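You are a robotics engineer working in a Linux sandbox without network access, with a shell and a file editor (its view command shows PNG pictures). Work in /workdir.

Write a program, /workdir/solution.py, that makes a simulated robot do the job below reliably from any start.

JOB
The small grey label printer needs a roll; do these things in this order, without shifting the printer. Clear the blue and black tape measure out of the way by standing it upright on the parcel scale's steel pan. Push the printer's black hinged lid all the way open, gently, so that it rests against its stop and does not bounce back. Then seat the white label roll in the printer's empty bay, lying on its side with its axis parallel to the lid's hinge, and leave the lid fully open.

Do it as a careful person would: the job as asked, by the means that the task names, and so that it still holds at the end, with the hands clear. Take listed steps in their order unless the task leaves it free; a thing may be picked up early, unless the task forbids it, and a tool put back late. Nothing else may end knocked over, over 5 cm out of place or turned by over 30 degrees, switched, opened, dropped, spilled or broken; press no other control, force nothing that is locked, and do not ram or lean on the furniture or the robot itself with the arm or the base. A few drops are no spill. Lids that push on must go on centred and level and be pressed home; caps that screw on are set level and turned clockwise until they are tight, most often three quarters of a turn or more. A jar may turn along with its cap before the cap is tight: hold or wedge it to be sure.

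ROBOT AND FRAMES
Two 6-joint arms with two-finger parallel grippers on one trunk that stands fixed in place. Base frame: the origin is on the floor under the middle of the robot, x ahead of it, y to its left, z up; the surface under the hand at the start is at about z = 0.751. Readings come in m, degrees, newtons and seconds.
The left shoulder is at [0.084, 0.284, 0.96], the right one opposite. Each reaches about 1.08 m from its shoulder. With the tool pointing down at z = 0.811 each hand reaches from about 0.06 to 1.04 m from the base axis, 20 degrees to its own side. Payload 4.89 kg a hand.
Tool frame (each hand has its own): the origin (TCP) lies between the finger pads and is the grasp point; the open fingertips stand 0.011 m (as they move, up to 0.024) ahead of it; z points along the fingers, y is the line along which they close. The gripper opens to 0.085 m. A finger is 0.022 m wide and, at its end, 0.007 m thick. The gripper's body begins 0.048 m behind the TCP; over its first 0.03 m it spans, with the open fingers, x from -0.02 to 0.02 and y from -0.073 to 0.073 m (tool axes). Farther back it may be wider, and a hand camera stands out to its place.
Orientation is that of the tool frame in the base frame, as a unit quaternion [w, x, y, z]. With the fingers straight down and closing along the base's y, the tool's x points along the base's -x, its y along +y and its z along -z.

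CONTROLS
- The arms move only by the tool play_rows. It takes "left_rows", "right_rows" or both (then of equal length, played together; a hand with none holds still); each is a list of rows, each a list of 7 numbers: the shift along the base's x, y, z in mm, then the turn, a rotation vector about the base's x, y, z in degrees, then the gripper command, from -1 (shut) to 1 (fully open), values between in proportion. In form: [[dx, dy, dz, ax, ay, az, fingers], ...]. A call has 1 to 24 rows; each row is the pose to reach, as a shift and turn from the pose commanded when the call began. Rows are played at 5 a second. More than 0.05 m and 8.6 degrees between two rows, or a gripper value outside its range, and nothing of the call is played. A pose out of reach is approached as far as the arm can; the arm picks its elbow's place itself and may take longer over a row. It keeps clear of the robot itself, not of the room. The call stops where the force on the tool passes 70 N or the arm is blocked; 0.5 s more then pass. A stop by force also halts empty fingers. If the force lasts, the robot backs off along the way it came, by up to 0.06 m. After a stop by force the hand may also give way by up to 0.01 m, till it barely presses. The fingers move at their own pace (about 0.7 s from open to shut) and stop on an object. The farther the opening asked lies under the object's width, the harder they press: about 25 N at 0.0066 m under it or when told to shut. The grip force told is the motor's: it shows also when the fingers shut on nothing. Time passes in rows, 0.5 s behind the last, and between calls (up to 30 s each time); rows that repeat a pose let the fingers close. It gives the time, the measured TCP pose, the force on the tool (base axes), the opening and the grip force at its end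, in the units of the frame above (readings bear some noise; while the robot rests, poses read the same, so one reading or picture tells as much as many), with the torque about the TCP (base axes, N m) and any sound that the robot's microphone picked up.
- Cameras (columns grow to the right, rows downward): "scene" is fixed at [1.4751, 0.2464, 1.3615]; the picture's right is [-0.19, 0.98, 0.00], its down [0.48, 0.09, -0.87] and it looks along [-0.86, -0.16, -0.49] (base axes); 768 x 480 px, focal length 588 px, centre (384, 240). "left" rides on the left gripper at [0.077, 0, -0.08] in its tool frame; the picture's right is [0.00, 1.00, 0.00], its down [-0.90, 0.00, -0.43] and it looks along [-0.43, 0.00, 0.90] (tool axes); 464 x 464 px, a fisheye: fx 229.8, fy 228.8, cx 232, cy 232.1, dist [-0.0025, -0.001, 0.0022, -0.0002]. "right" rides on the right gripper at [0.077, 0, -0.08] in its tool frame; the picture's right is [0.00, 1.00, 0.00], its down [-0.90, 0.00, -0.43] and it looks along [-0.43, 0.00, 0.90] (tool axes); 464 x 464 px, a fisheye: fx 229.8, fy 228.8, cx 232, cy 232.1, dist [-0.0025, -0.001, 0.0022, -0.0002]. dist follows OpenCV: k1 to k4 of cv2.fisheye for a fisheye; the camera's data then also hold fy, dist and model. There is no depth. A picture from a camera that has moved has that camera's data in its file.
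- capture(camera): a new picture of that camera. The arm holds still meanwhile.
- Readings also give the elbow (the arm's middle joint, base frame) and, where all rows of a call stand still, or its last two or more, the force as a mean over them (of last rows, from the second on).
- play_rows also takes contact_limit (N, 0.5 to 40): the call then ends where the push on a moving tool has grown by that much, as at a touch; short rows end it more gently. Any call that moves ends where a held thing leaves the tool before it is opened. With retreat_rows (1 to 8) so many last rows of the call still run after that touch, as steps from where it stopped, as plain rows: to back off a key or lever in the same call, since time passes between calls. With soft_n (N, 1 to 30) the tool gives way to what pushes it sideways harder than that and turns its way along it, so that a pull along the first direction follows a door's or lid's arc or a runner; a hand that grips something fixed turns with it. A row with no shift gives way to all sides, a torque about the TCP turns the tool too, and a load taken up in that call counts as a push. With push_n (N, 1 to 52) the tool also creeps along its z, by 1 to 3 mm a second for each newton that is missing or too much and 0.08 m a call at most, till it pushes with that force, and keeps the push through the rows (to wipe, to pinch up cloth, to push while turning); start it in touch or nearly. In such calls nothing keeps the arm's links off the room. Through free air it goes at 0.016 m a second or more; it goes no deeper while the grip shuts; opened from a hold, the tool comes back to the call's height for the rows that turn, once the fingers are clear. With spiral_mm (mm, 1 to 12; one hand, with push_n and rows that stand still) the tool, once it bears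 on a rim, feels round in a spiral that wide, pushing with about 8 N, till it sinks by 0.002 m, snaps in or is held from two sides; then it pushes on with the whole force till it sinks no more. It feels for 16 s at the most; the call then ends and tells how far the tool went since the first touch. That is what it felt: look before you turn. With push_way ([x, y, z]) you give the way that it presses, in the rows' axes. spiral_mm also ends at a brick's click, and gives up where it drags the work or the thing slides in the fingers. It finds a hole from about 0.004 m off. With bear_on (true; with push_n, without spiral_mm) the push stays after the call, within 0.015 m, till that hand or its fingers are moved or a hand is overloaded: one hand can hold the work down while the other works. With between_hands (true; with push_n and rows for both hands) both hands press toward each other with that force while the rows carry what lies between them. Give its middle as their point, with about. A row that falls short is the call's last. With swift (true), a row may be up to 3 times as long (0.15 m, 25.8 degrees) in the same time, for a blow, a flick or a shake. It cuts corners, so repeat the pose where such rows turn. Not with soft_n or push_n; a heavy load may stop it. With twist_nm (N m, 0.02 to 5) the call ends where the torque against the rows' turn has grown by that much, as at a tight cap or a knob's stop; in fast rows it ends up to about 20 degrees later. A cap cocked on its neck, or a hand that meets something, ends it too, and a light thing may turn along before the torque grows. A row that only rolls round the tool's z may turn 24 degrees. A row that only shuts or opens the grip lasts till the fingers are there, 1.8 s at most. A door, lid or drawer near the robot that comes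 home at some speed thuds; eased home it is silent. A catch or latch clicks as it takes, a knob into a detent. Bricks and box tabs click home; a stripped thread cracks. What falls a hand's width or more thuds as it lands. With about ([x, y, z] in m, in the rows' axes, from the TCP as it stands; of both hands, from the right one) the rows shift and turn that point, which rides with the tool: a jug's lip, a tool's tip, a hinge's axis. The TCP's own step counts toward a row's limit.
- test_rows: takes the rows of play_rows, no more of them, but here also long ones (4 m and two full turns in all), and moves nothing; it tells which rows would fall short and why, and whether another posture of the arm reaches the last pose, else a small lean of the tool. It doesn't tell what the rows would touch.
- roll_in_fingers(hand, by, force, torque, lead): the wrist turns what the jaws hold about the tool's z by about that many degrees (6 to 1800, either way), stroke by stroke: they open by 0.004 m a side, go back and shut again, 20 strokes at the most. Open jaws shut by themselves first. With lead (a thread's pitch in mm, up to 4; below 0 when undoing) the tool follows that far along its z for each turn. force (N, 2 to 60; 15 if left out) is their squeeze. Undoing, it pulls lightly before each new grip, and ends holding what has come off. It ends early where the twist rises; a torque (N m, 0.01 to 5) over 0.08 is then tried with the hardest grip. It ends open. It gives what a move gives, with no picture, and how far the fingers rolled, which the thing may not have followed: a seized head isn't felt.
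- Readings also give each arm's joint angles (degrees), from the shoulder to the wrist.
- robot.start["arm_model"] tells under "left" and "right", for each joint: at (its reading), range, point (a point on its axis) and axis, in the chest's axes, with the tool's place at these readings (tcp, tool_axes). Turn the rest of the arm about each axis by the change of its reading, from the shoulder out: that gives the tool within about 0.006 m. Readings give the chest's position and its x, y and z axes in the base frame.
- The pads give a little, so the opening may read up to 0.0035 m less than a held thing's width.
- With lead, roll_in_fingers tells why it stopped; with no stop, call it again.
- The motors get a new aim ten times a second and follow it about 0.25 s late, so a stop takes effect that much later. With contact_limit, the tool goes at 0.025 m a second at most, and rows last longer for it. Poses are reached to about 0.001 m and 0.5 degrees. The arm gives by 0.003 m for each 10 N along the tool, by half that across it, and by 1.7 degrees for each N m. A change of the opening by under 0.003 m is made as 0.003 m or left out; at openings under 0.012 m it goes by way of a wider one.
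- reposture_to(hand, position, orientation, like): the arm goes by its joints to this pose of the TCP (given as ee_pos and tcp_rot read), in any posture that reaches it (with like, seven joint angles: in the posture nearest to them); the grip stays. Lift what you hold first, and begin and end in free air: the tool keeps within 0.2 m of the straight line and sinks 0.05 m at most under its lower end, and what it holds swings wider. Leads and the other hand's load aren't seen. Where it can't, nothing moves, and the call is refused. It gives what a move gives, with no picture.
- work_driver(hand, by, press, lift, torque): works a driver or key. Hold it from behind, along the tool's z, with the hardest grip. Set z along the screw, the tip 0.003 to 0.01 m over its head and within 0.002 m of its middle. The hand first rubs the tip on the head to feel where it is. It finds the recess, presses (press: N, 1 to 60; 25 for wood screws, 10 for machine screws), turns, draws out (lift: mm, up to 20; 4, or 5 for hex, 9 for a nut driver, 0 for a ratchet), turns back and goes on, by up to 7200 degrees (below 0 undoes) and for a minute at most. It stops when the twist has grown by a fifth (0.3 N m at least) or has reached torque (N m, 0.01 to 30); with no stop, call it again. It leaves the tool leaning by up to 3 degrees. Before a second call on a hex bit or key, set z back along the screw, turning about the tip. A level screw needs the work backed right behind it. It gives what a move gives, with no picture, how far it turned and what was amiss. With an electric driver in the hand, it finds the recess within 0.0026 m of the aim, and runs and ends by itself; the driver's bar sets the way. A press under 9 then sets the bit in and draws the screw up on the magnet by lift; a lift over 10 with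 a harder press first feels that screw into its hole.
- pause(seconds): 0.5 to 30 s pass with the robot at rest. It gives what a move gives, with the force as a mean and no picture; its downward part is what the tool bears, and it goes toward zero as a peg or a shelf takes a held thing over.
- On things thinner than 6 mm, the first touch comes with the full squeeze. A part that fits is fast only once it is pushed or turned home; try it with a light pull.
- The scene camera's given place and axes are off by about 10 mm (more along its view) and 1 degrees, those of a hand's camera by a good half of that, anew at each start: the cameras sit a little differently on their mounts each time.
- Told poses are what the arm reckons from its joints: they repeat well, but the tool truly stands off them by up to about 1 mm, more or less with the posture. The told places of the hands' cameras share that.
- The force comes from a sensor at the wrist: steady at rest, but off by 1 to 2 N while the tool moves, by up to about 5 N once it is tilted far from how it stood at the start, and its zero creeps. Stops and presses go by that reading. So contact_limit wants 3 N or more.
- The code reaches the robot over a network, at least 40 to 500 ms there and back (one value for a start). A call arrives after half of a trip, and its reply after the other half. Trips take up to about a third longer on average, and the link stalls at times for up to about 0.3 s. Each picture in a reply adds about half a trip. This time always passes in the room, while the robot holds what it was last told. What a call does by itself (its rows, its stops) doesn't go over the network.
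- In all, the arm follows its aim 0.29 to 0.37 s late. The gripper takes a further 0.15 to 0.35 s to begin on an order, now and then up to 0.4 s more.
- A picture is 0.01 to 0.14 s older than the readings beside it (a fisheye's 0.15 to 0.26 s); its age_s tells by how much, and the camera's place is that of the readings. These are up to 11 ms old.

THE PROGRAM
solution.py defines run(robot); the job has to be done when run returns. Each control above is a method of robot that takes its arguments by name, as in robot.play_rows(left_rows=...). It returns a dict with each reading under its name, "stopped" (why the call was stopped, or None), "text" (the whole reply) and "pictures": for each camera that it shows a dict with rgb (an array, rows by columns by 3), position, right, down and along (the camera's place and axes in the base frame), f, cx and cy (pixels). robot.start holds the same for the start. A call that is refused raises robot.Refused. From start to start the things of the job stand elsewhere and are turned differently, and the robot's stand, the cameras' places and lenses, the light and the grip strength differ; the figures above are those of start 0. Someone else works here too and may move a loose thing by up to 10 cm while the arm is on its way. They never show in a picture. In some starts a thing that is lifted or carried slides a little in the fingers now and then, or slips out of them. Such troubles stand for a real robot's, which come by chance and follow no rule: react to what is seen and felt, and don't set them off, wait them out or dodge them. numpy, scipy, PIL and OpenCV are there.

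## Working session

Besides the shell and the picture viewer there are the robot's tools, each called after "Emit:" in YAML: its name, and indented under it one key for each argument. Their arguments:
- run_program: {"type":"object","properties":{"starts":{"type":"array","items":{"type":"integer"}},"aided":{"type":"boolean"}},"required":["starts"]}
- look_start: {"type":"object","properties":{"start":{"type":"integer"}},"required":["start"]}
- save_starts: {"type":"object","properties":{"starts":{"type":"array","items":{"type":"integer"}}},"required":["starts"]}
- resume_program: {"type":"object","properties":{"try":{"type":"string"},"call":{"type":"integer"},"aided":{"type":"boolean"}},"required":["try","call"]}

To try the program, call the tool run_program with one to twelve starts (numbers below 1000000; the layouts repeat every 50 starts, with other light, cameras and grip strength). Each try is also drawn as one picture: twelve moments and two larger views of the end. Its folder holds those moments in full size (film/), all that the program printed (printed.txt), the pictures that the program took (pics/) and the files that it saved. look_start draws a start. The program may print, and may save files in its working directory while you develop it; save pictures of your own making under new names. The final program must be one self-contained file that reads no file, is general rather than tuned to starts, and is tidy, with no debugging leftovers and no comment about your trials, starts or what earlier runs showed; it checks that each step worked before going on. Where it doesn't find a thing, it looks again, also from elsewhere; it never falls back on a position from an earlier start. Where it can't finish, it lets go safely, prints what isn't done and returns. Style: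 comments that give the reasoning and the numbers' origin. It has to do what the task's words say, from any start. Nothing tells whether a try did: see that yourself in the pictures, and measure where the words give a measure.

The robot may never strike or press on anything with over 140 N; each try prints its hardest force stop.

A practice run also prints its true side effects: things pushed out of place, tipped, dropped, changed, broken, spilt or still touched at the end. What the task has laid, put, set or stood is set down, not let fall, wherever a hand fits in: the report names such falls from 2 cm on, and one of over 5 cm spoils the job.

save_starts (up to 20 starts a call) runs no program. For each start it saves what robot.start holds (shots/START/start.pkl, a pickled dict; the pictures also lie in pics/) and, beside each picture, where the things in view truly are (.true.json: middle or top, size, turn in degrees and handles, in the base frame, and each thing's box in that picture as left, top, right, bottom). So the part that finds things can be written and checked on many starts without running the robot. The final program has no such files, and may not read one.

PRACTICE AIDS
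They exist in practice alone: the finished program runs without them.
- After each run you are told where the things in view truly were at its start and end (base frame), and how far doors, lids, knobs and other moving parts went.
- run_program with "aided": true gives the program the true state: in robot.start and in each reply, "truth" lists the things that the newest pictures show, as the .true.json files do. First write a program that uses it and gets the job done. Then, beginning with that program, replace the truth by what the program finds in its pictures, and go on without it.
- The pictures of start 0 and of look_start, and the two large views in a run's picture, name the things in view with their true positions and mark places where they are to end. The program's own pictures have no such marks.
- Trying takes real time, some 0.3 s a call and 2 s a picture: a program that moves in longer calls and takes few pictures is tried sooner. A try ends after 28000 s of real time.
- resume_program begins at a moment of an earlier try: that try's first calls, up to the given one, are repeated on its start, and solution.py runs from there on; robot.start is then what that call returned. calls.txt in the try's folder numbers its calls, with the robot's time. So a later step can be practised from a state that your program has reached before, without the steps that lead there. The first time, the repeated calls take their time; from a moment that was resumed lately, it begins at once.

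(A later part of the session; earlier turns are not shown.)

```bash
cd /workdir && ls && wc -l src/*.py && cat src/a_geom.py src/c_arm.py src/d_move.py
```

```text
dev.py
mont.py
pics
rel.py
runs
shots
solution.py
src
start0
summ.py
summ2.py
t1.py
t2.py
t3.py
t4.py
t5.py
t6.py
t7.py
t8.py
v
   56 src/a_geom.py
   62 src/b_printer.py
  151 src/b_see.py
   95 src/c_arm.py
  114 src/d_move.py
   14 src/x1.py
   38 src/x_common.py
  530 total
import itertools

import cv2
import numpy as np
from scipy import ndimage, optimize
from scipy.spatial.transform import Rotation

X, Y, Z = np.eye(3)


# ---------------------------------------------------------------- geometry

def unit(v):
    return v / np.maximum(np.linalg.norm(v, axis=-1, keepdims=True), 1e-12)


def pose(rot=np.eye(3), at=(0, 0, 0)):
    out = np.eye(4)
    out[:3, :3], out[:3, 3] = rot, at
    return out


def shift(by):
    return pose(at=by)


def turn(axis, degrees):
    return pose(Rotation.from_rotvec(np.radians(degrees) * np.asarray(axis, float)).as_matrix())


def apply(frame, points):
    return np.asarray(points, float) @ frame[:3, :3].T + frame[:3, 3]


def inverse(frame):
    return np.linalg.inv(frame)


def turn_between(a, b):
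    """Rotation vector (degrees, base axes) that takes pose a's attitude to pose b's."""
    return Rotation.from_matrix(b[:3, :3] @ a[:3, :3].T).as_rotvec(degrees=True)


def line(a, b, step=0.04, step_turn=7.0):
    """Poses on the straight way from a (left out) to b."""
    by, rot = b[:3, 3] - a[:3, 3], turn_between(a, b)
    n = int(max(np.linalg.norm(by) / step, np.linalg.norm(rot) / step_turn)) + 1
    return [pose((turn(rot, k / n) @ a)[:3, :3], a[:3, 3] + by * k / n) for k in range(1, n + 1)]


def box_gap(points, frame, box):
    """Distance of points from a box (x0, x1, y0, y1, z0, z1) in that frame; below 0 inside."""
    local = (points - frame[:3, 3]) @ frame[:3, :3]
    out = np.maximum(np.array(box[0::2]) - local, local - np.array(box[1::2]))
    return np.linalg.norm(np.maximum(out, 0), axis=-1) + np.minimum(out.max(-1), 0)


# ---------------------------------------------------------------- the arm's shape and reach

# Balls (x, y, z, radius; tool frame) that cover the gripper, its camera and the last wrist link.
HAND_BALLS = np.array(
    [(0, s * 0.046, z, 0.013) for s in (-1, 1) for z in (0.0, -0.018)]
    + [(0, y, z, 0.024) for y in (-0.052, 0.052) for z in (-0.045, -0.075)]
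    + [(0, 0, -0.07, 0.03), (0.085, 0, -0.095, 0.026), (-0.04, 0, -0.105, 0.034)]
    + [(0, 0, z, 0.043) for z in (-0.11, -0.15, -0.19, -0.23, -0.26)])


class Arm:
    """Closed-form kinematics of one arm, in the elbow-up posture that it starts in.

    Three parallel joints swing in an upright plane that the first joint aims; the wrist stands
    out sideways from that plane. All lengths and signs are read from the robot's arm model.
    """

    def __init__(self, start, side):
        model = start["arm_model"][side]
        used = [0, 1, 3, 4, 5, 6]  # the third entry is a dummy joint
        point = np.array(model["point"])[used] + start["chest position"]
        axis = np.array(model["axis"])[used]
        across = axis[1]
        self.limits = np.array(model["range"])[used]
        self.base = point[0]
        self.sense = np.sign(axis[0, 2])  # the two arms are mirror images
        self.out = (point - self.base) @ across
        flat = point - np.outer(self.out, across)
        self.upper, self.fore = np.linalg.norm(np.diff(flat[1:4], axis=0), axis=1)
        self.wrist = abs((point[5] - point[4]) @ axis[4])
        self.hand = abs((np.array(model["tcp"]) + start["chest position"] - point[4]) @ axis[5])

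    def _plane(self, tcp, tool_z):
        """Heading of the arm's plane, its normal, and the direction of the middle wrist link."""
        centre = tcp - self.hand * tool_z - self.base
        span = np.maximum(np.hypot(centre[:, 0], centre[:, 1]), abs(self.out[4]) + 1e-6)
        heading = np.arctan2(centre[:, 1], centre[:, 0]) - np.arcsin(self.out[4] / span)
        across = np.stack([-np.sin(heading), np.cos(heading), 0 * heading], -1)
        return centre, heading, across, unit(np.cross(tool_z, across))

    def solve(self, poses):
        """For tool poses: joint angles, degrees left to the nearest limit, and covering balls."""
        poses = np.asarray(poses).reshape(-1, 4, 4)
        tool_x, tool_y, tool_z, tcp = (poses[:, :3, k] for k in range(4))
        centre, heading, across, link = self._plane(tcp, tool_z)
        ahead = np.cross(across, Z)
        inner = centre - self.wrist * link
        r, h = (inner * ahead).sum(-1), inner[:, 2]
        cos_elbow = (r * r + h * h - self.upper ** 2 - self.fore ** 2) / (2 * self.upper * self.fore)
        bend = np.arccos(np.clip(cos_elbow, -1, 1))
        lean = np.arctan2(r, h) - np.arctan2(self.fore * np.sin(bend), self.upper + self.fore * np.cos(bend))
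        q = np.degrees(np.stack([
            self.sense * heading, lean, bend,
            lean + bend + np.arctan2(link[:, 2], (link * ahead).sum(-1)),
            np.arccos(np.clip(self.sense * (tool_z * across).sum(-1), -1, 1)),
            self.sense * np.arctan2((tool_y * link).sum(-1), -(tool_x * link).sum(-1))], -1))
        spare = np.minimum(q - self.limits[:, 0], self.limits[:, 1] - q).min(-1)
        # The wrist is singular where the tool lies along the plane's normal: keep 20 degrees off.
        spare = np.minimum(spare, np.minimum(q[:, 4], 180 - q[:, 4]) - 20)
        spare = np.where(np.hypot(centre[:, 0], centre[:, 1]) > 0.22, spare, -90)

        elbow = self.base + self.upper * (np.sin(lean)[:, None] * ahead + np.cos(lean)[:, None] * Z)
        wrist2 = self.base + inner
        wrist1 = wrist2 + (self.out[3] - self.out[4]) * across
        outward = -np.sign(self.out[4]) * across
        balls = [(self.base + t * (elbow - self.base) + self.out[1] * across, 0.062) for t in np.linspace(0, 1, 7)]
        balls += [(elbow + t * (wrist1 - elbow), 0.04) for t in np.linspace(0, 1, 16)]
        balls += [(elbow - 0.02 * outward, 0.06), (wrist1 + 0.02 * outward, 0.045), ((wrist1 + wrist2) / 2, 0.042), (wrist2 - 0.02 * link, 0.045),
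                  (wrist2 + 0.04 * link, 0.042)]
        hand = np.einsum("nij,kj->nki", poses[:, :3, :3], HAND_BALLS[:, :3]) + tcp[:, None]
        centres = np.concatenate([hand, np.stack([c for c, _ in balls], 1)], 1)
        return q, spare, centres, np.r_[HAND_BALLS[:, 3], [radius for _, radius in balls]]

    def sweep(self, a, b, step=0.04):
        """Poses from a to b: the TCP goes straight and the last joint never passes its end stop."""
        rolls = self.solve([a, b])[0][:, 5] * self.sense
        t = np.linspace(0, 1, 121)[:, None]
        tcp = a[:3, 3] + t * (b[:3, 3] - a[:3, 3])
        tool_z = unit(a[:3, 2] + t * (b[:3, 2] - a[:3, 2]))
        way = self.rolled(tcp, tool_z, rolls[0] + t[:, 0] * (rolls[1] - rolls[0]))
        turns = Rotation.from_matrix(way[1:, :3, :3] @ way[:-1, :3, :3].transpose(0, 2, 1)).magnitude()
        effort = np.cumsum(np.maximum(np.degrees(turns) / 6.0, np.linalg.norm(np.diff(tcp, axis=0), axis=1) / step))
        marks = np.linspace(0, effort[-1], int(effort[-1]) + 2)[1:-1]
        return list(way[np.searchsorted(effort, marks) + 1]) + [b]

    def rolled(self, tcp, tool_z, roll):
        """Tool poses from their places, directions and last joint angles."""
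        link = self._plane(tcp, tool_z)[3]
        roll = np.radians(roll)[:, None]
        tool_x = -np.cos(roll) * link - np.sin(roll) * np.cross(tool_z, link)
        out = np.tile(np.eye(4), (len(tcp), 1, 1))
        out[:, :3] = np.stack([tool_x, np.cross(tool_z, tool_x), tool_z, tcp], -1)
        return out


# ---------------------------------------------------------------- moving

OPEN, SHUT = 1.0, -1.0
JAW = 0.085  # full opening


class Failed(Exception):
    """A step that cannot be finished."""


def jaws(width):
    """Gripper command for that opening."""
    return float(np.clip(2 * width / JAW - 1, SHUT, OPEN))


class Hand:
    """One arm with its gripper and camera. The room tells what it has to keep clear of."""

    def __init__(self, robot, side, room):
        self.robot, self.side, self.room = robot, side, room
        self.arm = Arm(robot.start, side)
        self.other = None
        self.grip = OPEN
        self.load = np.zeros((0, 4))  # balls round what it carries, tool frame
        self.read(robot.start)
        self.aim = self.pose

    def read(self, reply):
        side = self.side
        rot = Rotation.from_quat(np.roll(reply[side + "_tcp_rot"], -1)).as_matrix()
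        self.pose = pose(rot, reply[side + "_ee_pos"])
        self.force = np.array(reply[side + "_force"])
        self.torque = np.array(reply[side + "_ft_torque"])
        self.gap = reply[side + "_finger_gap"]
        self.reply = reply

    def play(self, poses, grip=None, **options):
        """Goes through these poses; returns why it was stopped, or None."""
        self.grip = self.grip if grip is None else grip
        for first in range(0, len(poses), 24):
            part = poses[first:first + 24]
            rows = [[*(1000 * (p[:3, 3] - self.aim[:3, 3])), *turn_between(self.aim, p), self.grip] for p in part]
            reply = self.robot.play_rows(**{self.side + "_rows": np.round(rows, 3).tolist()}, **options)
            self.read(reply)
            # A row out of reach is cut short without a stop being told, so compare for oneself.
            short = np.linalg.norm((self.pose - part[-1])[:3, 3]) > 0.012 and "soft_n" not in options
            stopped = reply["stopped"] or ("fell short" if short else None)
            self.aim = self.pose if stopped or "soft_n" in options else part[-1]
            if stopped:
                return stopped
        return None

    def set_grip(self, grip):
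        self.play([self.aim] * 4, grip)

    def feel(self):
        """The force at rest, which is much steadier than that read in motion."""
        self.read(self.robot.pause(seconds=0.5))
        return self.force

    def picture(self):
        return self.robot.capture(camera=self.side)["pictures"][self.side]

    def room_left(self, poses, touching=()):
        """For each pose, the least distance to anything in the room; below 0 also when out of reach.

        The fingers and their load may come near the things named in touching.
        """
        poses = np.asarray(poses).reshape(-1, 4, 4)
        _, spare, centres, radii = self.arm.solve(poses)
        load = np.einsum("nij,kj->nki", poses[:, :3, :3], self.load[:, :3]) + poses[:, None, :3, 3]
        centres, radii = np.concatenate([load, centres], 1), np.r_[self.load[:, 3], radii]
        gap = (spare - 4) * 0.002  # a degree of joint travel counts like 2 mm of room
        for name, frame, box in self.room.obstacles():
            skip = len(self.load) + 9 if name in touching else 0
            gap = np.minimum(gap, (box_gap(centres[:, skip:], frame, box) - radii[skip:]).min(1))
        _, _, others, other_radii = self.other.arm.solve(self.other.pose)
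        apart = np.linalg.norm(centres[:, ::2, None] - others[0, ::2], axis=-1) - radii[::2, None] - other_radii[::2]
        return np.minimum(gap, apart.min((1, 2)) - 0.03)

    def route(self, goal, start=None, step=0.04):
        """A clear way to the goal, or None. Two via poses are bent away from what is in the way."""
        start = self.aim if start is None else start
        needed = min(0.02, *(self.room_left([start, goal]) - 0.004))
        rolls = self.arm.solve([start, goal])[0][:, 5] * self.arm.sense
        t = np.array([[0.25], [0.75]])
        plain = np.c_[start[:3, 3] + t * (goal - start)[:3, 3], start[:3, 2] + t * (goal - start)[:3, 2],
                      rolls[0] + t * (rolls[1] - rolls[0])]

        def rate(vias):
            stops = [start, *self.arm.rolled(vias[:, :3], unit(vias[:, 3:6]), vias[:, 6]), goal]
            way = [p for a, b in zip(stops, stops[1:]) for p in self.arm.sweep(a, b, step)]
            left = self.room_left(way)
            return len(way) * step + 10 * np.maximum(0.04 - left, 0).sum() + 100 * max(needed - left.min(), 0), way, left.min()

        vias, best = plain, rate(plain)
        spread = np.array([0.08, 0.08, 0.08, 0.2, 0.2, 0.0, 25.0])
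        dice = np.random.default_rng(0)
        for attempt in range(600):
            if best[2] > 0.035 or (attempt > 120 and best[2] >= needed):
                break
            trial = vias + dice.normal(size=vias.shape) * spread * dice.uniform(0.2, 1.2) * (dice.random(vias.shape) < 0.5)
            rated = rate(trial)
            if rated[0] < best[0]:
                vias, best = trial, rated
        return best[1] if best[2] >= needed else None

    def travel(self, goal, grip=None, step=0.04):
        way = self.route(goal, step=step)
        if way is None:
            raise Failed("the %s arm finds no clear way" % self.side)
        return self.play(way, grip)
```

```bash
cd /workdir && cat src/b_see.py src/b_printer.py
```

```text
# ---------------------------------------------------------------- pictures

class View:
    """A picture with its camera. mount is the camera's error (turn, shift; in its own axes)."""

    def __init__(self, picture, name, mount):
        self.name, self.mount = name, mount
        self.rgb = np.asarray(picture["rgb"], np.float32)
        self.smooth = cv2.GaussianBlur(self.rgb, (0, 0), 0.8)
        axes = np.array([picture[k] for k in ("right", "down", "along")]).T
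        self.told = pose(Rotation.from_matrix(axes).as_matrix(), picture["position"])
        self.focal = np.array([picture["f"], picture.get("fy", picture["f"])])
        self.centre = np.array([picture["cx"], picture["cy"]]) - 0.5
        self.dist = picture["dist"] if picture.get("model") == "fisheye" else None

    @property
    def camera(self):
        return self.told @ pose(Rotation.from_rotvec(self.mount[:3]).as_matrix(), self.mount[3:])

    @property
    def eye(self):
        return self.camera[:3, 3]

    def _stretch(self, angle):
        return 1 + sum(k * angle ** (2 * n + 2) for n, k in enumerate(self.dist))

    def project(self, points):
        camera = self.camera
        local = (points - camera[:3, 3]) @ camera[:3, :3]
        if self.dist is None:
            scale = 1 / np.maximum(local[..., 2:], 1e-3)
        else:
            off = np.linalg.norm(local[..., :2], axis=-1, keepdims=True) + 1e-12
            angle = np.arctan2(off, local[..., 2:])
            scale = angle * self._stretch(angle) / off
        return self.centre + self.focal * scale * local[..., :2]

    def rays(self, pixels):
        flat = (np.asarray(pixels, float) - self.centre) / self.focal
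        off = np.linalg.norm(flat, axis=-1, keepdims=True) + 1e-12
        angle = np.arctan(off) if self.dist is None else off / self._stretch(off / self._stretch(off))
        return np.concatenate([flat / off * np.sin(angle), np.cos(angle)], -1) @ self.camera[:3, :3].T

    def on_level(self, pixels, height):
        """Where the pixels' rays meet the level plane at that height."""
        rays, eye = self.rays(pixels), self.eye
        return eye + rays * (height - eye[2]) / np.minimum(rays[..., 2:], -1e-3)

    def inside(self, pixels):
        rows, columns = self.rgb.shape[:2]
        ok = (pixels > 1).all(-1) & (pixels < (columns - 2, rows - 2)).all(-1)
        return ok if self.dist is None else ok & (np.linalg.norm(pixels - self.centre, axis=-1) < 1.03 * self.focal[0])

    def sample(self, pixels, image=None):
        image = self.smooth if image is None else image
        at = np.moveaxis(pixels[..., ::-1], -1, 0)
        if image.ndim == 2:
            return ndimage.map_coordinates(image, at, order=1, mode="nearest")
        return np.stack([self.sample(pixels, image[..., k]) for k in range(image.shape[2])], -1)

    def colour(self, points):
        return self.sample(self.project(points))

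    def tint(self, channel):
        """How far that colour channel stands over the other two, as a share of it."""
        others = np.delete(self.smooth, channel, -1).max(-1)
        return (self.smooth[..., channel] - others) / (self.smooth[..., channel] + 15)


def blobs(mask, least):
    """The middles and areas (pixels) of the convex hulls of the mask's patches."""
    found = []
    for outline in cv2.findContours(mask.astype(np.uint8), cv2.RETR_LIST, cv2.CHAIN_APPROX_NONE)[0]:
        m = cv2.moments(cv2.convexHull(outline))
        if m["m00"] >= least and cv2.contourArea(outline, oriented=True) <= 0:  # not a hole
            found.append((np.array([m["m10"], m["m01"]]) / m["m00"], m["m00"]))
    return found


def grid(xs, ys, z):
    return np.array([(x, y, z) for x in xs for y in ys])


def find_edge(view, image, points, darkward, reach):
    """Near each of a row of points: the pixel where the image falls most steeply, going darkward.

    Also tells which of them are sure, and the image's level on the bright side.
    """
    pixels = view.project(points)
    normal = unit(np.gradient(pixels, axis=0)[:, ::-1] * (1, -1))
    normal *= np.sign(((view.project(points + 0.001 * darkward) - pixels) * normal).sum(-1, keepdims=True))
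    offsets = np.arange(-reach - 1, reach + 1.01, 0.25)
    track = pixels[:, None] + offsets[:, None] * normal[:, None]
    level = view.sample(track, image)
    fall = -4 * ndimage.gaussian_filter1d(level, 2.5, axis=1, order=1, mode="nearest")
    peak = fall.argmax(1)
    sure = (fall.max(1) > 0.035 * level[:, 0] + 1) & (abs(offsets[peak]) < reach) & view.inside(track).all(1)
    return track[np.arange(len(peak)), peak], sure, level[:, 0]


def line_misses(view, ends, pixels):
    """By how many pixels these lie off the straight line through the two points."""
    return view.rays(pixels) @ unit(np.cross(*(ends - view.eye))) * view.focal[0]


def robust_fit(misses, first):
    return optimize.least_squares(misses, first, loss="cauchy", f_scale=0.8, x_scale=0.002, max_nfev=40)


# The hand camera in the tool frame, from the robot's description.
CAMERA = pose(np.c_[Y, (-0.9025, 0, -0.4307), (-0.4307, 0, 0.9025)], (0.077, 0, -0.08))
MOUNT_SPREAD = np.array([0.007] * 3 + [0.004] * 3)  # how far off it may sit (rad, m)

# Straight stretches of the open gripper's outline as its camera sees it (one half; tool frame, mm):
# both ends, and the side on which the black gripper lies.
GRIPPER_OUTLINE = np.array([
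    [(-11, 42.6, 11), (-11, 42.6, -26.5), (0, 1, 0)],
    [(11, 42.6, 11), (-11, 42.6, 11), (0, 1, 0)],
    [(11, 42.6, 11), (11, 50, 11), (0, 0, -1)],
    [(13.5, 71.8, -45.7), (13.5, 69.2, -65.2), (0, -1, 0)],
    [(10, 8.8, -48.3), (10, 15, -48.3), (0, 0, -1)],
    [(7.5, 60.3, -31.4), (7.5, 66.7, -33.7), (0, 0, -1)],
    [(25, 15.4, -57.9), (25, 18.5, -60.6), (0, 0, -1)],
])


def hand_mount(picture):
    """How a hand camera sits on its mount, from where the open gripper shows in its picture."""
    view = View(picture, "", np.zeros(6))
    view.told = CAMERA
    outline = np.r_[GRIPPER_OUTLINE, GRIPPER_OUTLINE * (1, -1, 1)]
    ends, darkward = outline[:, :2] / 1000, outline[:, 2]
    points = np.linspace(ends[:, 0], ends[:, 1], 10, axis=1)[:, 1:-1]
    image = view.smooth.max(-1)
    # Coarse: of all shifts of the camera, the one that puts the outline on the best contrast.
    logged = np.log(np.minimum(image, 90) + 10)
    shifts = np.array(list(itertools.product(np.arange(-0.011, 0.0111, 0.001), repeat=3)))
    moved = points - (shifts @ CAMERA[:3, :3].T)[:, None, None]
    contrast = sum(s * view.sample(view.project(moved - s * 0.0011 * darkward[:, None]), logged) for s in (1, -1))
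    view.mount[3:] = shifts[np.clip(contrast, -0.6, 0.6).sum((1, 2)).argmax()]
    for reach in (4, 2.5):
        found = [find_edge(view, image, p, d, reach) for p, d in zip(points, darkward)]

        def misses(mount):
            view.mount = mount
            return np.concatenate([line_misses(view, e, f[0][f[1]]) for e, f in zip(ends, found)] + [0.4 * mount / MOUNT_SPREAD])

        view.mount = robust_fit(misses, view.mount).x
    return view.mount


# ---------------------------------------------------------------- finding the printer

BENCH_Z = 0.751  # about; the fit finds the true height
HINGE_UP = 0.118
TOP_Z, TOP_FRONT, TOP_REAR, TOP_HALF = 0.0055, -0.21, -0.1225, 0.0847
KEYS = np.array([(-0.175, -0.045, 0.0095), (-0.175, 0.045, 0.009)])  # the red switch, the green button


def key_blobs(view):
    return blobs(view.tint(0) > 0.27, 3), blobs(view.tint(1) > 0.085, 3)


def spot_printer(view):
    """A first guess of the printer's frame, and its merit: a red and a green key on a white top before a dark lid."""
    reds, greens = ([view.on_level(c, BENCH_Z + HINGE_UP + KEYS[0, 2]) for c, _ in found] for found in key_blobs(view))
    white = np.r_[grid((-0.145, -0.135), np.linspace(-0.065, 0.065, 7), TOP_Z), grid((-0.19, -0.175, -0.16), (-0.012, 0, 0.012), TOP_Z)]
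    dark = grid((-0.10, -0.07, -0.04), (-0.06, -0.03, 0, 0.03, 0.06), TOP_Z)
    best = None, 0
    for red, green in itertools.product(reds, greens):
        if abs(np.linalg.norm(green - red) - 0.09) > 0.014:
            continue
        along = unit(green - red)
        frame = pose(np.c_[np.cross(along, Z), along, Z], (red + green) / 2) @ shift(-KEYS.mean(0))
        top, lid = (view.colour(apply(frame, p)) for p in (white, dark))
        level = np.percentile(top.min(-1), 75)
        merit = min(np.mean((top.min(-1) > 0.72 * top.max(-1)) & (top.min(-1) > max(0.75 * level, 50))),
                    np.mean(lid.mean(-1) < 0.7 * level))
        if merit > max(best[1], 0.55):
            best = frame, merit
    return best


def printer_marks(view, frame, slack):
    """What a view shows of the printer within slack (m) of that frame: its keys and its white top's edges."""
    scale = view.focal[0] / np.linalg.norm(apply(frame, KEYS.mean(0)) - view.eye)
    keys = []
    for key, found in zip(KEYS, key_blobs(view)):
        at = view.project(apply(frame, key))
        near = [(area, c) for c, area in found if np.linalg.norm(c - at) < scale * (slack + 0.004) + 1]
        if near and view.inside(at + 0.018 * scale * unit(at - view.centre)):
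            keys.append((key, max(near, key=lambda n: n[0])[1]))
    corners = np.array([(TOP_FRONT, -TOP_HALF, TOP_Z), (TOP_REAR, -TOP_HALF, TOP_Z), (TOP_REAR, TOP_HALF, TOP_Z), (TOP_FRONT, TOP_HALF, TOP_Z)])
    edges = []
    if slack < 0.01:
        for a, b in zip(corners, np.roll(corners, -1, 0)):
            points = apply(frame, np.linspace(a, b, 16)[1:-1])
            outward = frame[:3, :3] @ np.cross(unit(b - a), Z)
            pixels, sure, bright = find_edge(view, view.smooth.min(-1), points, outward, max(slack * scale, 2.5))
            sure &= bright > 0.7 * np.percentile(bright, 80)  # not where something hides the white
            if sure.sum() > 3:
                edges.append((a, b, pixels[sure]))
    return keys, edges


def printer_misses(view, frame, marks):
    """By how many pixels the marks miss a printer that stands in that frame."""
    keys, edges = marks
    out = [1.5 * (view.project(apply(frame, key)) - pixel) for key, pixel in keys]
    out += [line_misses(view, apply(frame, [a, b]), pixels) for a, b, pixels in edges]
    return np.concatenate(out) if out else np.zeros(0)
```

```bash
cd /workdir && cat src/x_common.py src/x1.py dev.py mont.py; cat t5.py
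```

```text
np.set_printoptions(precision=4,suppress=True,linewidth=200)
FIX=[('post',(-0.405,-0.345,0.22,0.26,-0.12,1.5)),('post',(-0.445,-0.39,0.20,0.275,0.22,0.33)),('carton',(0.06,0.30,-0.635,-0.165,-0.118,0.133)),
 ('carton',(-0.34,0.03,-1.15,-0.56,-0.115,0.235)),('boxes',(-0.45,-0.36,-1.1,-0.484,-0.118,0.11)),('printer',(-0.215,0.005,-0.085,0.085,-0.115,0.014)),('socket',(-0.175,-0.065,0.215,0.31,-0.115,0.02)),('bench',(-0.78,0.42,-2,0.33,-0.2,-0.115))]
class Room:
    extra=[]
    def obstacles(self): return [(n,self.F,b) for n,b in FIX+self.extra]
LM={'tape measure':(-0.060,0),'bench lamp switch':(-0.4355,0.238),'print button':(-0.175,0.045),'printer switch':(-0.175,-0.045),'short carton flap':(-0.155,-0.596),'cleaning rag':(-0.56,0.121),'printer lid':(-0.0615,0)}
def true_frame(things):
    T={t['name']:t for t in things}; a=[(0,0),(-0.1115,0)]; b=[T['printer lid']['pivot'][:2],T['printer lid']['handles'][0][:2]]
    for k,v in LM.items():
        if k in T: a.append(v); b.append(T[k]['centre'][:2])
    a=np.array(a);b=np.array(b); A=(a-a.mean(0))@[1,1j];B=(b-b.mean(0))@[1,1j]
    y=np.angle((B*A.conj()).sum()); F=np.eye(4); F[:2,:2]=[[np.cos(y),-np.sin(y)],[np.sin(y),np.cos(y)]]
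    F[:2,3]=b.mean(0)-F[:2,:2]@a.mean(0); F[2,3]=T['printer lid']['pivot'][2]
    return F
DOWN=turn(Y,180)
CAM=pose(np.array([[0,1,0],[-0.902,0,-0.4317],[-0.4317,0,0.902]]).T,(0.077,0,-0.08))
def setup(robot,F=None):
    room=Room(); tr=robot.start.get('truth'); 
    room.F=true_frame(tr['things'] if isinstance(tr,dict) else tr) if F is None else F
    L,R=Hand(robot,'left',room),Hand(robot,'right',room); L.other=R;R.other=L
    return room,L,R
def rep(h,tag=''):
    P=inverse(h.room.F)@h.pose
    print(tag,'t',h.reply['time_s'],'stop',h.reply['stopped'],'pos',P[:3,3],'err',(h.pose-h.aim)[:3,3],turn_between(h.aim,h.pose).round(2),'F',h.force@h.room.F[:3,:3],'T',h.torque,'gap',h.gap,h.reply[h.side+'_finger_force'])
def lid(robot,cam='scene'):
    r=robot.capture(camera=cam); tr=r['truth']; tr=tr['things'] if isinstance(tr,dict) else tr
    print('    ',[(t['name'],t.get('now'),t.get('pivot',t.get('centre')),t.get('yaw')) for t in tr if t['name'] in('printer lid','tape measure','label roll')])
def tip(w): return 0.011+np.sqrt(0.0571**2-(w/2-0.005)**2)-0.0435
def go(h,G,step=0.02,touch=('printer','tape'),**k):
    w=line(h.aim,G,step); m=h.room_left(w,touch).min()
    assert m>-0.004,m
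    return h.play(w,**k)
def ang(r):
    tr=r['truth']; tr=tr['things'] if isinstance(tr,dict) else tr
    return [t['now'] for t in tr if t['name']=='printer lid']
def extra(r): return [l for l in r['text'].split('\n') if not l.startswith(('left','right','chest','time'))]
def run(robot):
    room,L,R=setup(robot); F=room.F; h=L
    R.travel(pose(DOWN[:3,:3],(0.42,-0.45,1.22)))
    def P(a,b): return F@shift(apply(turn(Y,a),(-0.114,0,0.007)))@turn(Y,b)@DOWN@shift((-0.011,0,-tip(0.06)))
    room.extra=[('tape',(-0.08,-0.04,-0.04,0.04,0,0.075))]
    h.travel(shift((-0.01,0,0.05))@P(0,-25))
    go(h,P(0,-25),0.01,grip=jaws(0.078)); f0=h.feel()
    h.set_grip(jaws(0.05)); out=[]
    for a in np.arange(0.5,9,0.5):
        h.play([P(a,-25+a)]*3); t=[t for t in h.reply['truth'] if t['name']=='printer lid'][0]
        f=(h.force-f0)@F[:3,:3]; d=(np.array(t['pivot'])-F[:3,3])*1000
        out.append('%.1f:%.1f(%.0f,%.1f|%.0f,%.0f)%s'%(a,t['now'],f[0],f[2],d[0],d[2],''.join(extra(h.reply))))
        if t['now']>4: break
    print(h.reply['left_finger_force'],' '.join(out))
import json,pickle,glob,os,numpy as np,cv2
from mont import mont
np.set_printoptions(precision=4,suppress=True,linewidth=200)
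def load_pic(png):
    d=json.load(open(png[:-4]+'.json'))
    d={k:(np.array(v) if isinstance(v,list) else v) for k,v in d.items()}
    d['rgb']=cv2.imread(png)[:,:,::-1].copy()
    return d
def truth(s):
    T={}
    for c in ['scene','left','right']:
        for t in json.load(open(f'shots/{s}/pics/000_{c}.true.json'))['things']:
            T[t['name']]=t
    return T
LM={'tape measure':(-0.060,0),'bench lamp switch':(-0.4355,0.238),'print button':(-0.175,0.045),'printer switch':(-0.175,-0.045),'short carton flap':(-0.155,-0.596),'cleaning rag':(-0.56,0.121),'printer lid':(-0.0615,0)}
def true_frame(s):
    T=truth(s%50); a=[(0,0),(-0.1115,0)]; b=[T['printer lid']['pivot'][:2],T['printer lid']['handles'][0][:2]]
    for k,v in LM.items():
        if k in T: a.append(v); b.append(T[k]['centre'][:2])
    a=np.array(a);b=np.array(b); A=(a-a.mean(0))@[1,1j];B=(b-b.mean(0))@[1,1j]
    y=np.angle((B*A.conj()).sum()); F=np.eye(4); F[:2,:2]=[[np.cos(y),-np.sin(y)],[np.sin(y),np.cos(y)]]
    F[:2,3]=b.mean(0)-F[:2,:2]@a.mean(0); F[2,3]=T['printer lid']['pivot'][2]
    return F
def proj(pic,P):
    Q=(np.asarray(P,float)-pic['position'])@np.array([pic['right'],pic['down'],pic['along']]).T
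    if pic.get('model')=='fisheye':
        r=np.hypot(Q[...,0],Q[...,1])+1e-12; t=np.arctan2(r,Q[...,2]); k=pic['dist']
        s=t*(1+k[0]*t**2+k[1]*t**4+k[2]*t**6+k[3]*t**8)/r
    else: s=1/np.maximum(Q[...,2],1e-3)
    return np.stack([pic['cx']+pic['f']*s*Q[...,0],pic['cy']+pic.get('fy',pic['f'])*s*Q[...,1]],-1)
def ray(pic,uv):
    uv=np.asarray(uv,float); x=(uv[...,0]-pic['cx'])/pic['f'];y=(uv[...,1]-pic['cy'])/pic.get('fy',pic['f'])
    if pic.get('model')=='fisheye':
        r=np.hypot(x,y)+1e-12;t=r.copy();k=pic['dist']
        for _ in range(5): t=r/(1+k[0]*t**2+k[1]*t**4+k[2]*t**6+k[3]*t**8)
        d=np.stack([x/r*np.sin(t),y/r*np.sin(t),np.cos(t)],-1)
    else: d=np.stack([x,y,np.ones_like(x)],-1); d/=np.linalg.norm(d,axis=-1,keepdims=True)
    return d@np.array([pic['right'],pic['down'],pic['along']])
def box_edges(b):
    lo,hi=np.array(b[0::2]),np.array(b[1::2]); E=[]
    for a in range(3):
        for i in (0,1):
            for j in (0,1):
                p=lo.copy(); o=[k for k in range(3) if k!=a]
                p[o[0]]=(lo,hi)[i][o[0]];p[o[1]]=(lo,hi)[j][o[1]]; q=p.copy();q[a]=hi[a];E.append((p,q))
    return E
def draw(pic,F,boxes=(),sc=2,edges=(),col=(0,255,255),im=None):
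    if im is None: im=cv2.resize(pic['rgb'][:,:,::-1],None,fx=sc,fy=sc,interpolation=cv2.INTER_CUBIC)
    for p,q in [e for b in boxes for e in box_edges(b)]+list(edges):
        P=np.linspace(p,q,30)@F[:3,:3].T+F[:3,3]
        ok=(P-pic['position'])@pic['along']>0.02
        if ok.sum()<2: continue
        uv=(proj(pic,P[ok])+0.5)*sc-0.5
        cv2.polylines(im,[np.round(uv*16).astype(np.int32)],False,col,1,cv2.LINE_AA,4)
    return im
def start(s): return pickle.load(open(f'shots/{s}/start.pkl','rb'))
def ortho(pic,F,u0,u1,v0,v1,z,res):
    U,V=np.meshgrid(np.arange(u0,u1,res),np.arange(v0,v1,res),indexing='ij')
    P=np.stack([U,V,U*0+z],-1)@F[:3,:3].T+F[:3,3]
    uv=proj(pic,P).astype(np.float32)
    return cv2.remap(pic['rgb'][:,:,::-1].copy(),uv[...,0],uv[...,1],cv2.INTER_CUBIC)
def gam(im,g=0.6): return (255*(im/255.)**g).astype(np.uint8)
import sys,cv2,numpy as np
def mont(files,out,cols,scale=1.0,labels=None):
    ims=[cv2.imread(f) if isinstance(f,str) else f for f in files]
    ims=[cv2.resize(i,None,fx=scale,fy=scale,interpolation=cv2.INTER_AREA if scale<1 else cv2.INTER_CUBIC) for i in ims]
    h=max(i.shape[0] for i in ims);w=max(i.shape[1] for i in ims)
    rows=(len(ims)+cols-1)//cols
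    M=np.zeros((rows*h,cols*w,3),np.uint8)
    for k,i in enumerate(ims):
        i=i.copy()
        if labels: cv2.putText(i,str(labels[k]),(4,18),0,0.6,(0,255,255),2)
        M[(k//cols)*h:(k//cols)*h+i.shape[0],(k%cols)*w:(k%cols)*w+i.shape[1]]=i
    cv2.imwrite(out,M)
exec(open('src/a_geom.py').read()+open('src/b_see.py').read()+open('src/b_printer.py').read())
import dev,glob,pickle
sets=[]
for run,s,sel in(('003_start0',0,slice(1,7)),('004_start39',39,slice(1,99))):
    m=np.zeros(6); V=[View(dev.load_pic(f),f,m) for f in sorted(glob.glob(f'runs/{run}/pics/*_left.png'))[sel]]
    F0=dev.true_frame(s);F=F0
    for slack in (0.02,0.004,0.002):
        M=[printer_marks(v,F,slack) for v in V]
        def res(x):
            m[:]=x[:6]; G=F0@shift(x[6:9])@turn(Z,x[9]*100)
            def adj(p): return p+np.array([x[10] if p[0]<-0.15 else x[11],np.sign(p[1])*x[12],x[13]])
            return np.concatenate([printer_misses(v,G,(k[0],[(adj(a),adj(b),p) for a,b,p in k[1]])) for v,k in zip(V,M)]+[x[:3]/0.02,x[3:6]/0.02,x[10:]/0.02]+[x[6:9]/0.0005]*10)
        r=optimize.least_squares(res,np.r_[m,np.zeros(8)],loss='soft_l1',f_scale=0.5,x_scale=0.001); x=r.x; res(x); F=F0@shift(x[6:9])@turn(Z,x[9]*100)
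        print(s,len(r.fun),np.median(abs(r.fun)).round(2),np.degrees(x[:3]),x[3:6]*1000,x[6:9]*1000,x[9]*100,x[10:]*1000)
    pickle.dump((m,F),open(f'v/cal{s}.pkl','wb'))
```

View /workdir/start0/pics/000_scene.png

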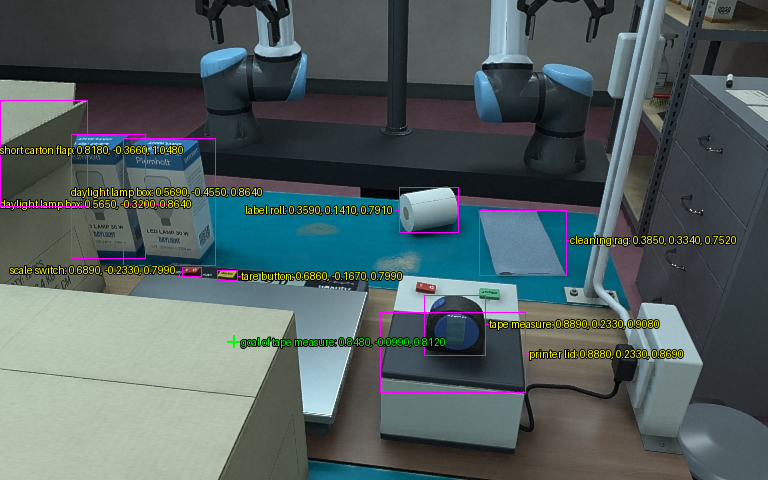

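```bash
cd /workdir && ls runs v; cat t8.py; cat t7.py; ls runs/004_start39/pics; cat shots/0/pics/000_scene.true.json | python3 -c "
import json,sys
d=json.load(sys.stdin)
print([k for k in d])
for t in d['things']: print(t)"
```

```text
runs:
003_start0
004_start39
005_start39
006_start1
006_start139
006_start21
006_start22
006_start39
006_start89

v:
a.png
b.png
c.png
cal0.pkl
cal39.pkl
exec(open('src/a_geom.py').read()+open('src/b_see.py').read()+open('src/b_printer.py').read())
import dev,pickle,glob
ims=[]
P=[dev.load_pic('runs/003_start0/pics/009_left.png'),dev.load_pic('runs/004_start39/pics/008_left.png')]
for p,m in [(P[0],pickle.load(open('v/cal0.pkl','rb'))[0]),(P[1],pickle.load(open('v/cal39.pkl','rb'))[0])]:
    v=View(p,'',m); v.told=CAMERA; print(v.mount*1000)
    im=cv2.resize(dev.gam(p['rgb'][:,:,::-1]),None,fx=4,fy=4,interpolation=cv2.INTER_CUBIC)
    for o in np.r_[GRIPPER_OUTLINE,GRIPPER_OUTLINE*(1,-1,1)]:
        uv=(v.project(np.linspace(o[0],o[1],8)/1000)+.5)*4-.5
        cv2.polylines(im,[np.round(uv*16).astype(np.int32)],False,(0,0,255),1,cv2.LINE_AA,4)
    ims.append(im[1000:1700])
dev.mont(ims,'v/a.png',1)
exec(open('src/a_geom.py').read()+open('src/b_see.py').read().replace('np.array(list(itertools.product(np.arange(-0.011, 0.0111, 0.001), repeat=3)))','np.array(list(itertools.product(range(-10, 11), range(-10, 11), range(-18, 19)))) / 1000').replace('[0.007] * 3 + [0.004] * 3','[0.003] * 3 + [0.004, 0.004, 0.007]')+open('src/b_printer.py').read())
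import dev,pickle,glob
off=np.array([0,0,0,0.001,0.0002,0.002])
A=[(dev.load_pic('runs/003_start0/pics/006_left.png'),pickle.load(open('v/cal0.pkl','rb'))[0]+off),(dev.load_pic('runs/004_start39/pics/032_left.png'),pickle.load(open('v/cal39.pkl','rb'))[0]+off)]
W=[]
for p,m in A: v=View(p,'',m); v.told=CAMERA; W.append(v)
pts={'near':[(301,43),(611,43),(286,484),(629,485)],'far':[(316,97),(602,95),(297,539),(617,539)],'outer':[(281,43),(631,43),(261,484),(654,485)],'rear':[(279,194),(639,194),(256,651),(657,653)],
'palm':[(361,240),(543,240),(347,721),(563,723)],'notch':[(452,254),(452,254),(454,740),(454,740)]}
for k,P in pts.items():
    uv=[(np.array([x,y%428+500])+.5)/2-.5 for x,y in P]
    f=lambda x:np.concatenate([W[i//2].project(x*(1,(-1,1)[i%2],1))-uv[i] for i in range(4)])
    r=optimize.least_squares(f,[0,0.03,0]); print(k,(r.x*1000).round(1),r.fun.round(1))
000_left.json
000_left.png
000_right.json
000_right.png
000_scene.json
000_scene.png
004_left.json
004_left.png
006_left.json
006_left.png
009_left.json
009_left.png
022_scene.json
022_scene.png
024_left.json
024_left.png
029_left.json
029_left.png
032_left.json
032_left.png
035_left.json
035_left.png
039_left.json
039_left.png
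050_scene.json
050_scene.png
051_left.json
051_left.png
057_scene.json
057_scene.png
058_left.json
058_left.png
['time_s', 'things']
{'name': 'tape measure', 'centre': [0.889, 0.233, 0.908], 'size': [0.072, 0.032, 0.067], 'yaw': -88.0, 'tilt': 1, 'foot_top_z': [0.874, 0.942], 'box': [424, 295, 485, 355]}
{'name': 'scale platter', 'top': [0.848, -0.099, 0.812], 'size': [0.37, 0.26], 'yaw': -88.0}
{'name': 'printer lid', 'centre': [0.888, 0.233, 0.869], 'handles': [[0.838, 0.231, 0.883]], 'moves': 'turns', 'axis': [-0.04, 1.0, 0.0], 'pivot': [0.949, 0.235, 0.869], 'now': -0.0, 'shut_open': [0.0, 100.0], 'box': [380, 312, 525, 392]}
{'name': 'label roll', 'centre': [0.359, 0.141, 0.791], 'size': [0.1, 0.08, 0.08], 'yaw': 122.0, 'tilt': 0, 'foot_top_z': [0.751, 0.831], 'box': [399, 187, 458, 232]}
{'name': 'bench lamp switch', 'centre': [0.506, 0.455, 1.144], 'moves': 'turns', 'axis': [-0.04, 1.0, 0.0], 'pivot': [0.508, 0.456, 1.144], 'now': 8.0, 'shut_open': [-8.0, 8.0]}
{'name': 'daylight lamp box', 'centre': [0.565, -0.32, 0.864], 'size': [0.108, 0.072, 0.226], 'yaw': -88.0, 'tilt': 0, 'foot_top_z': [0.751, 0.977], 'box': [123, 138, 215, 265]}
{'name': 'short carton flap', 'centre': [0.818, -0.366, 1.048], 'handles': [[0.817, -0.34, 1.092]], 'moves': 'turns', 'axis': [-1.0, -0.04, 0.0], 'pivot': [0.819, -0.395, 0.997], 'now': 120.0, 'shut_open': [0.0, 120.0], 'box': [0, 100, 87, 206]}
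{'name': 'tare button', 'centre': [0.686, -0.167, 0.799], 'handles': [[0.686, -0.167, 0.802]], 'moves': 'slides', 'axis': [0.0, 0.0, -1.0], 'now': -0.0, 'shut_open': [0.0, 0.003], 'box': [217, 270, 237, 280]}
{'name': 'scale switch', 'centre': [0.689, -0.233, 0.799], 'moves': 'turns', 'axis': [1.0, 0.04, 0.0], 'pivot': [0.689, -0.232, 0.798], 'now': 8.0, 'shut_open': [-8.0, 8.0], 'box': [182, 267, 201, 276]}
{'name': 'cleaning rag', 'centre': [0.385, 0.334, 0.752], 'corners': [[0.526, 0.292, 0.751], [0.501, 0.419, 0.752], [0.244, 0.375, 0.751], [0.269, 0.247, 0.751]], 'top_z': 0.758, 'own_corners': [[0.244, 0.375, 0.751], [0.245, 0.372, 0.753], [0.501, 0.417, 0.753], [0.501, 0.419, 0.752]], 'lies_open': 0.52, 'box': [479, 210, 566, 275]}
{'name': 'daylight lamp box', 'centre': [0.569, -0.455, 0.864], 'size': [0.108, 0.072, 0.226], 'yaw': -83.0, 'tilt': 0, 'foot_top_z': [0.751, 0.977], 'box': [71, 134, 145, 258]}
```

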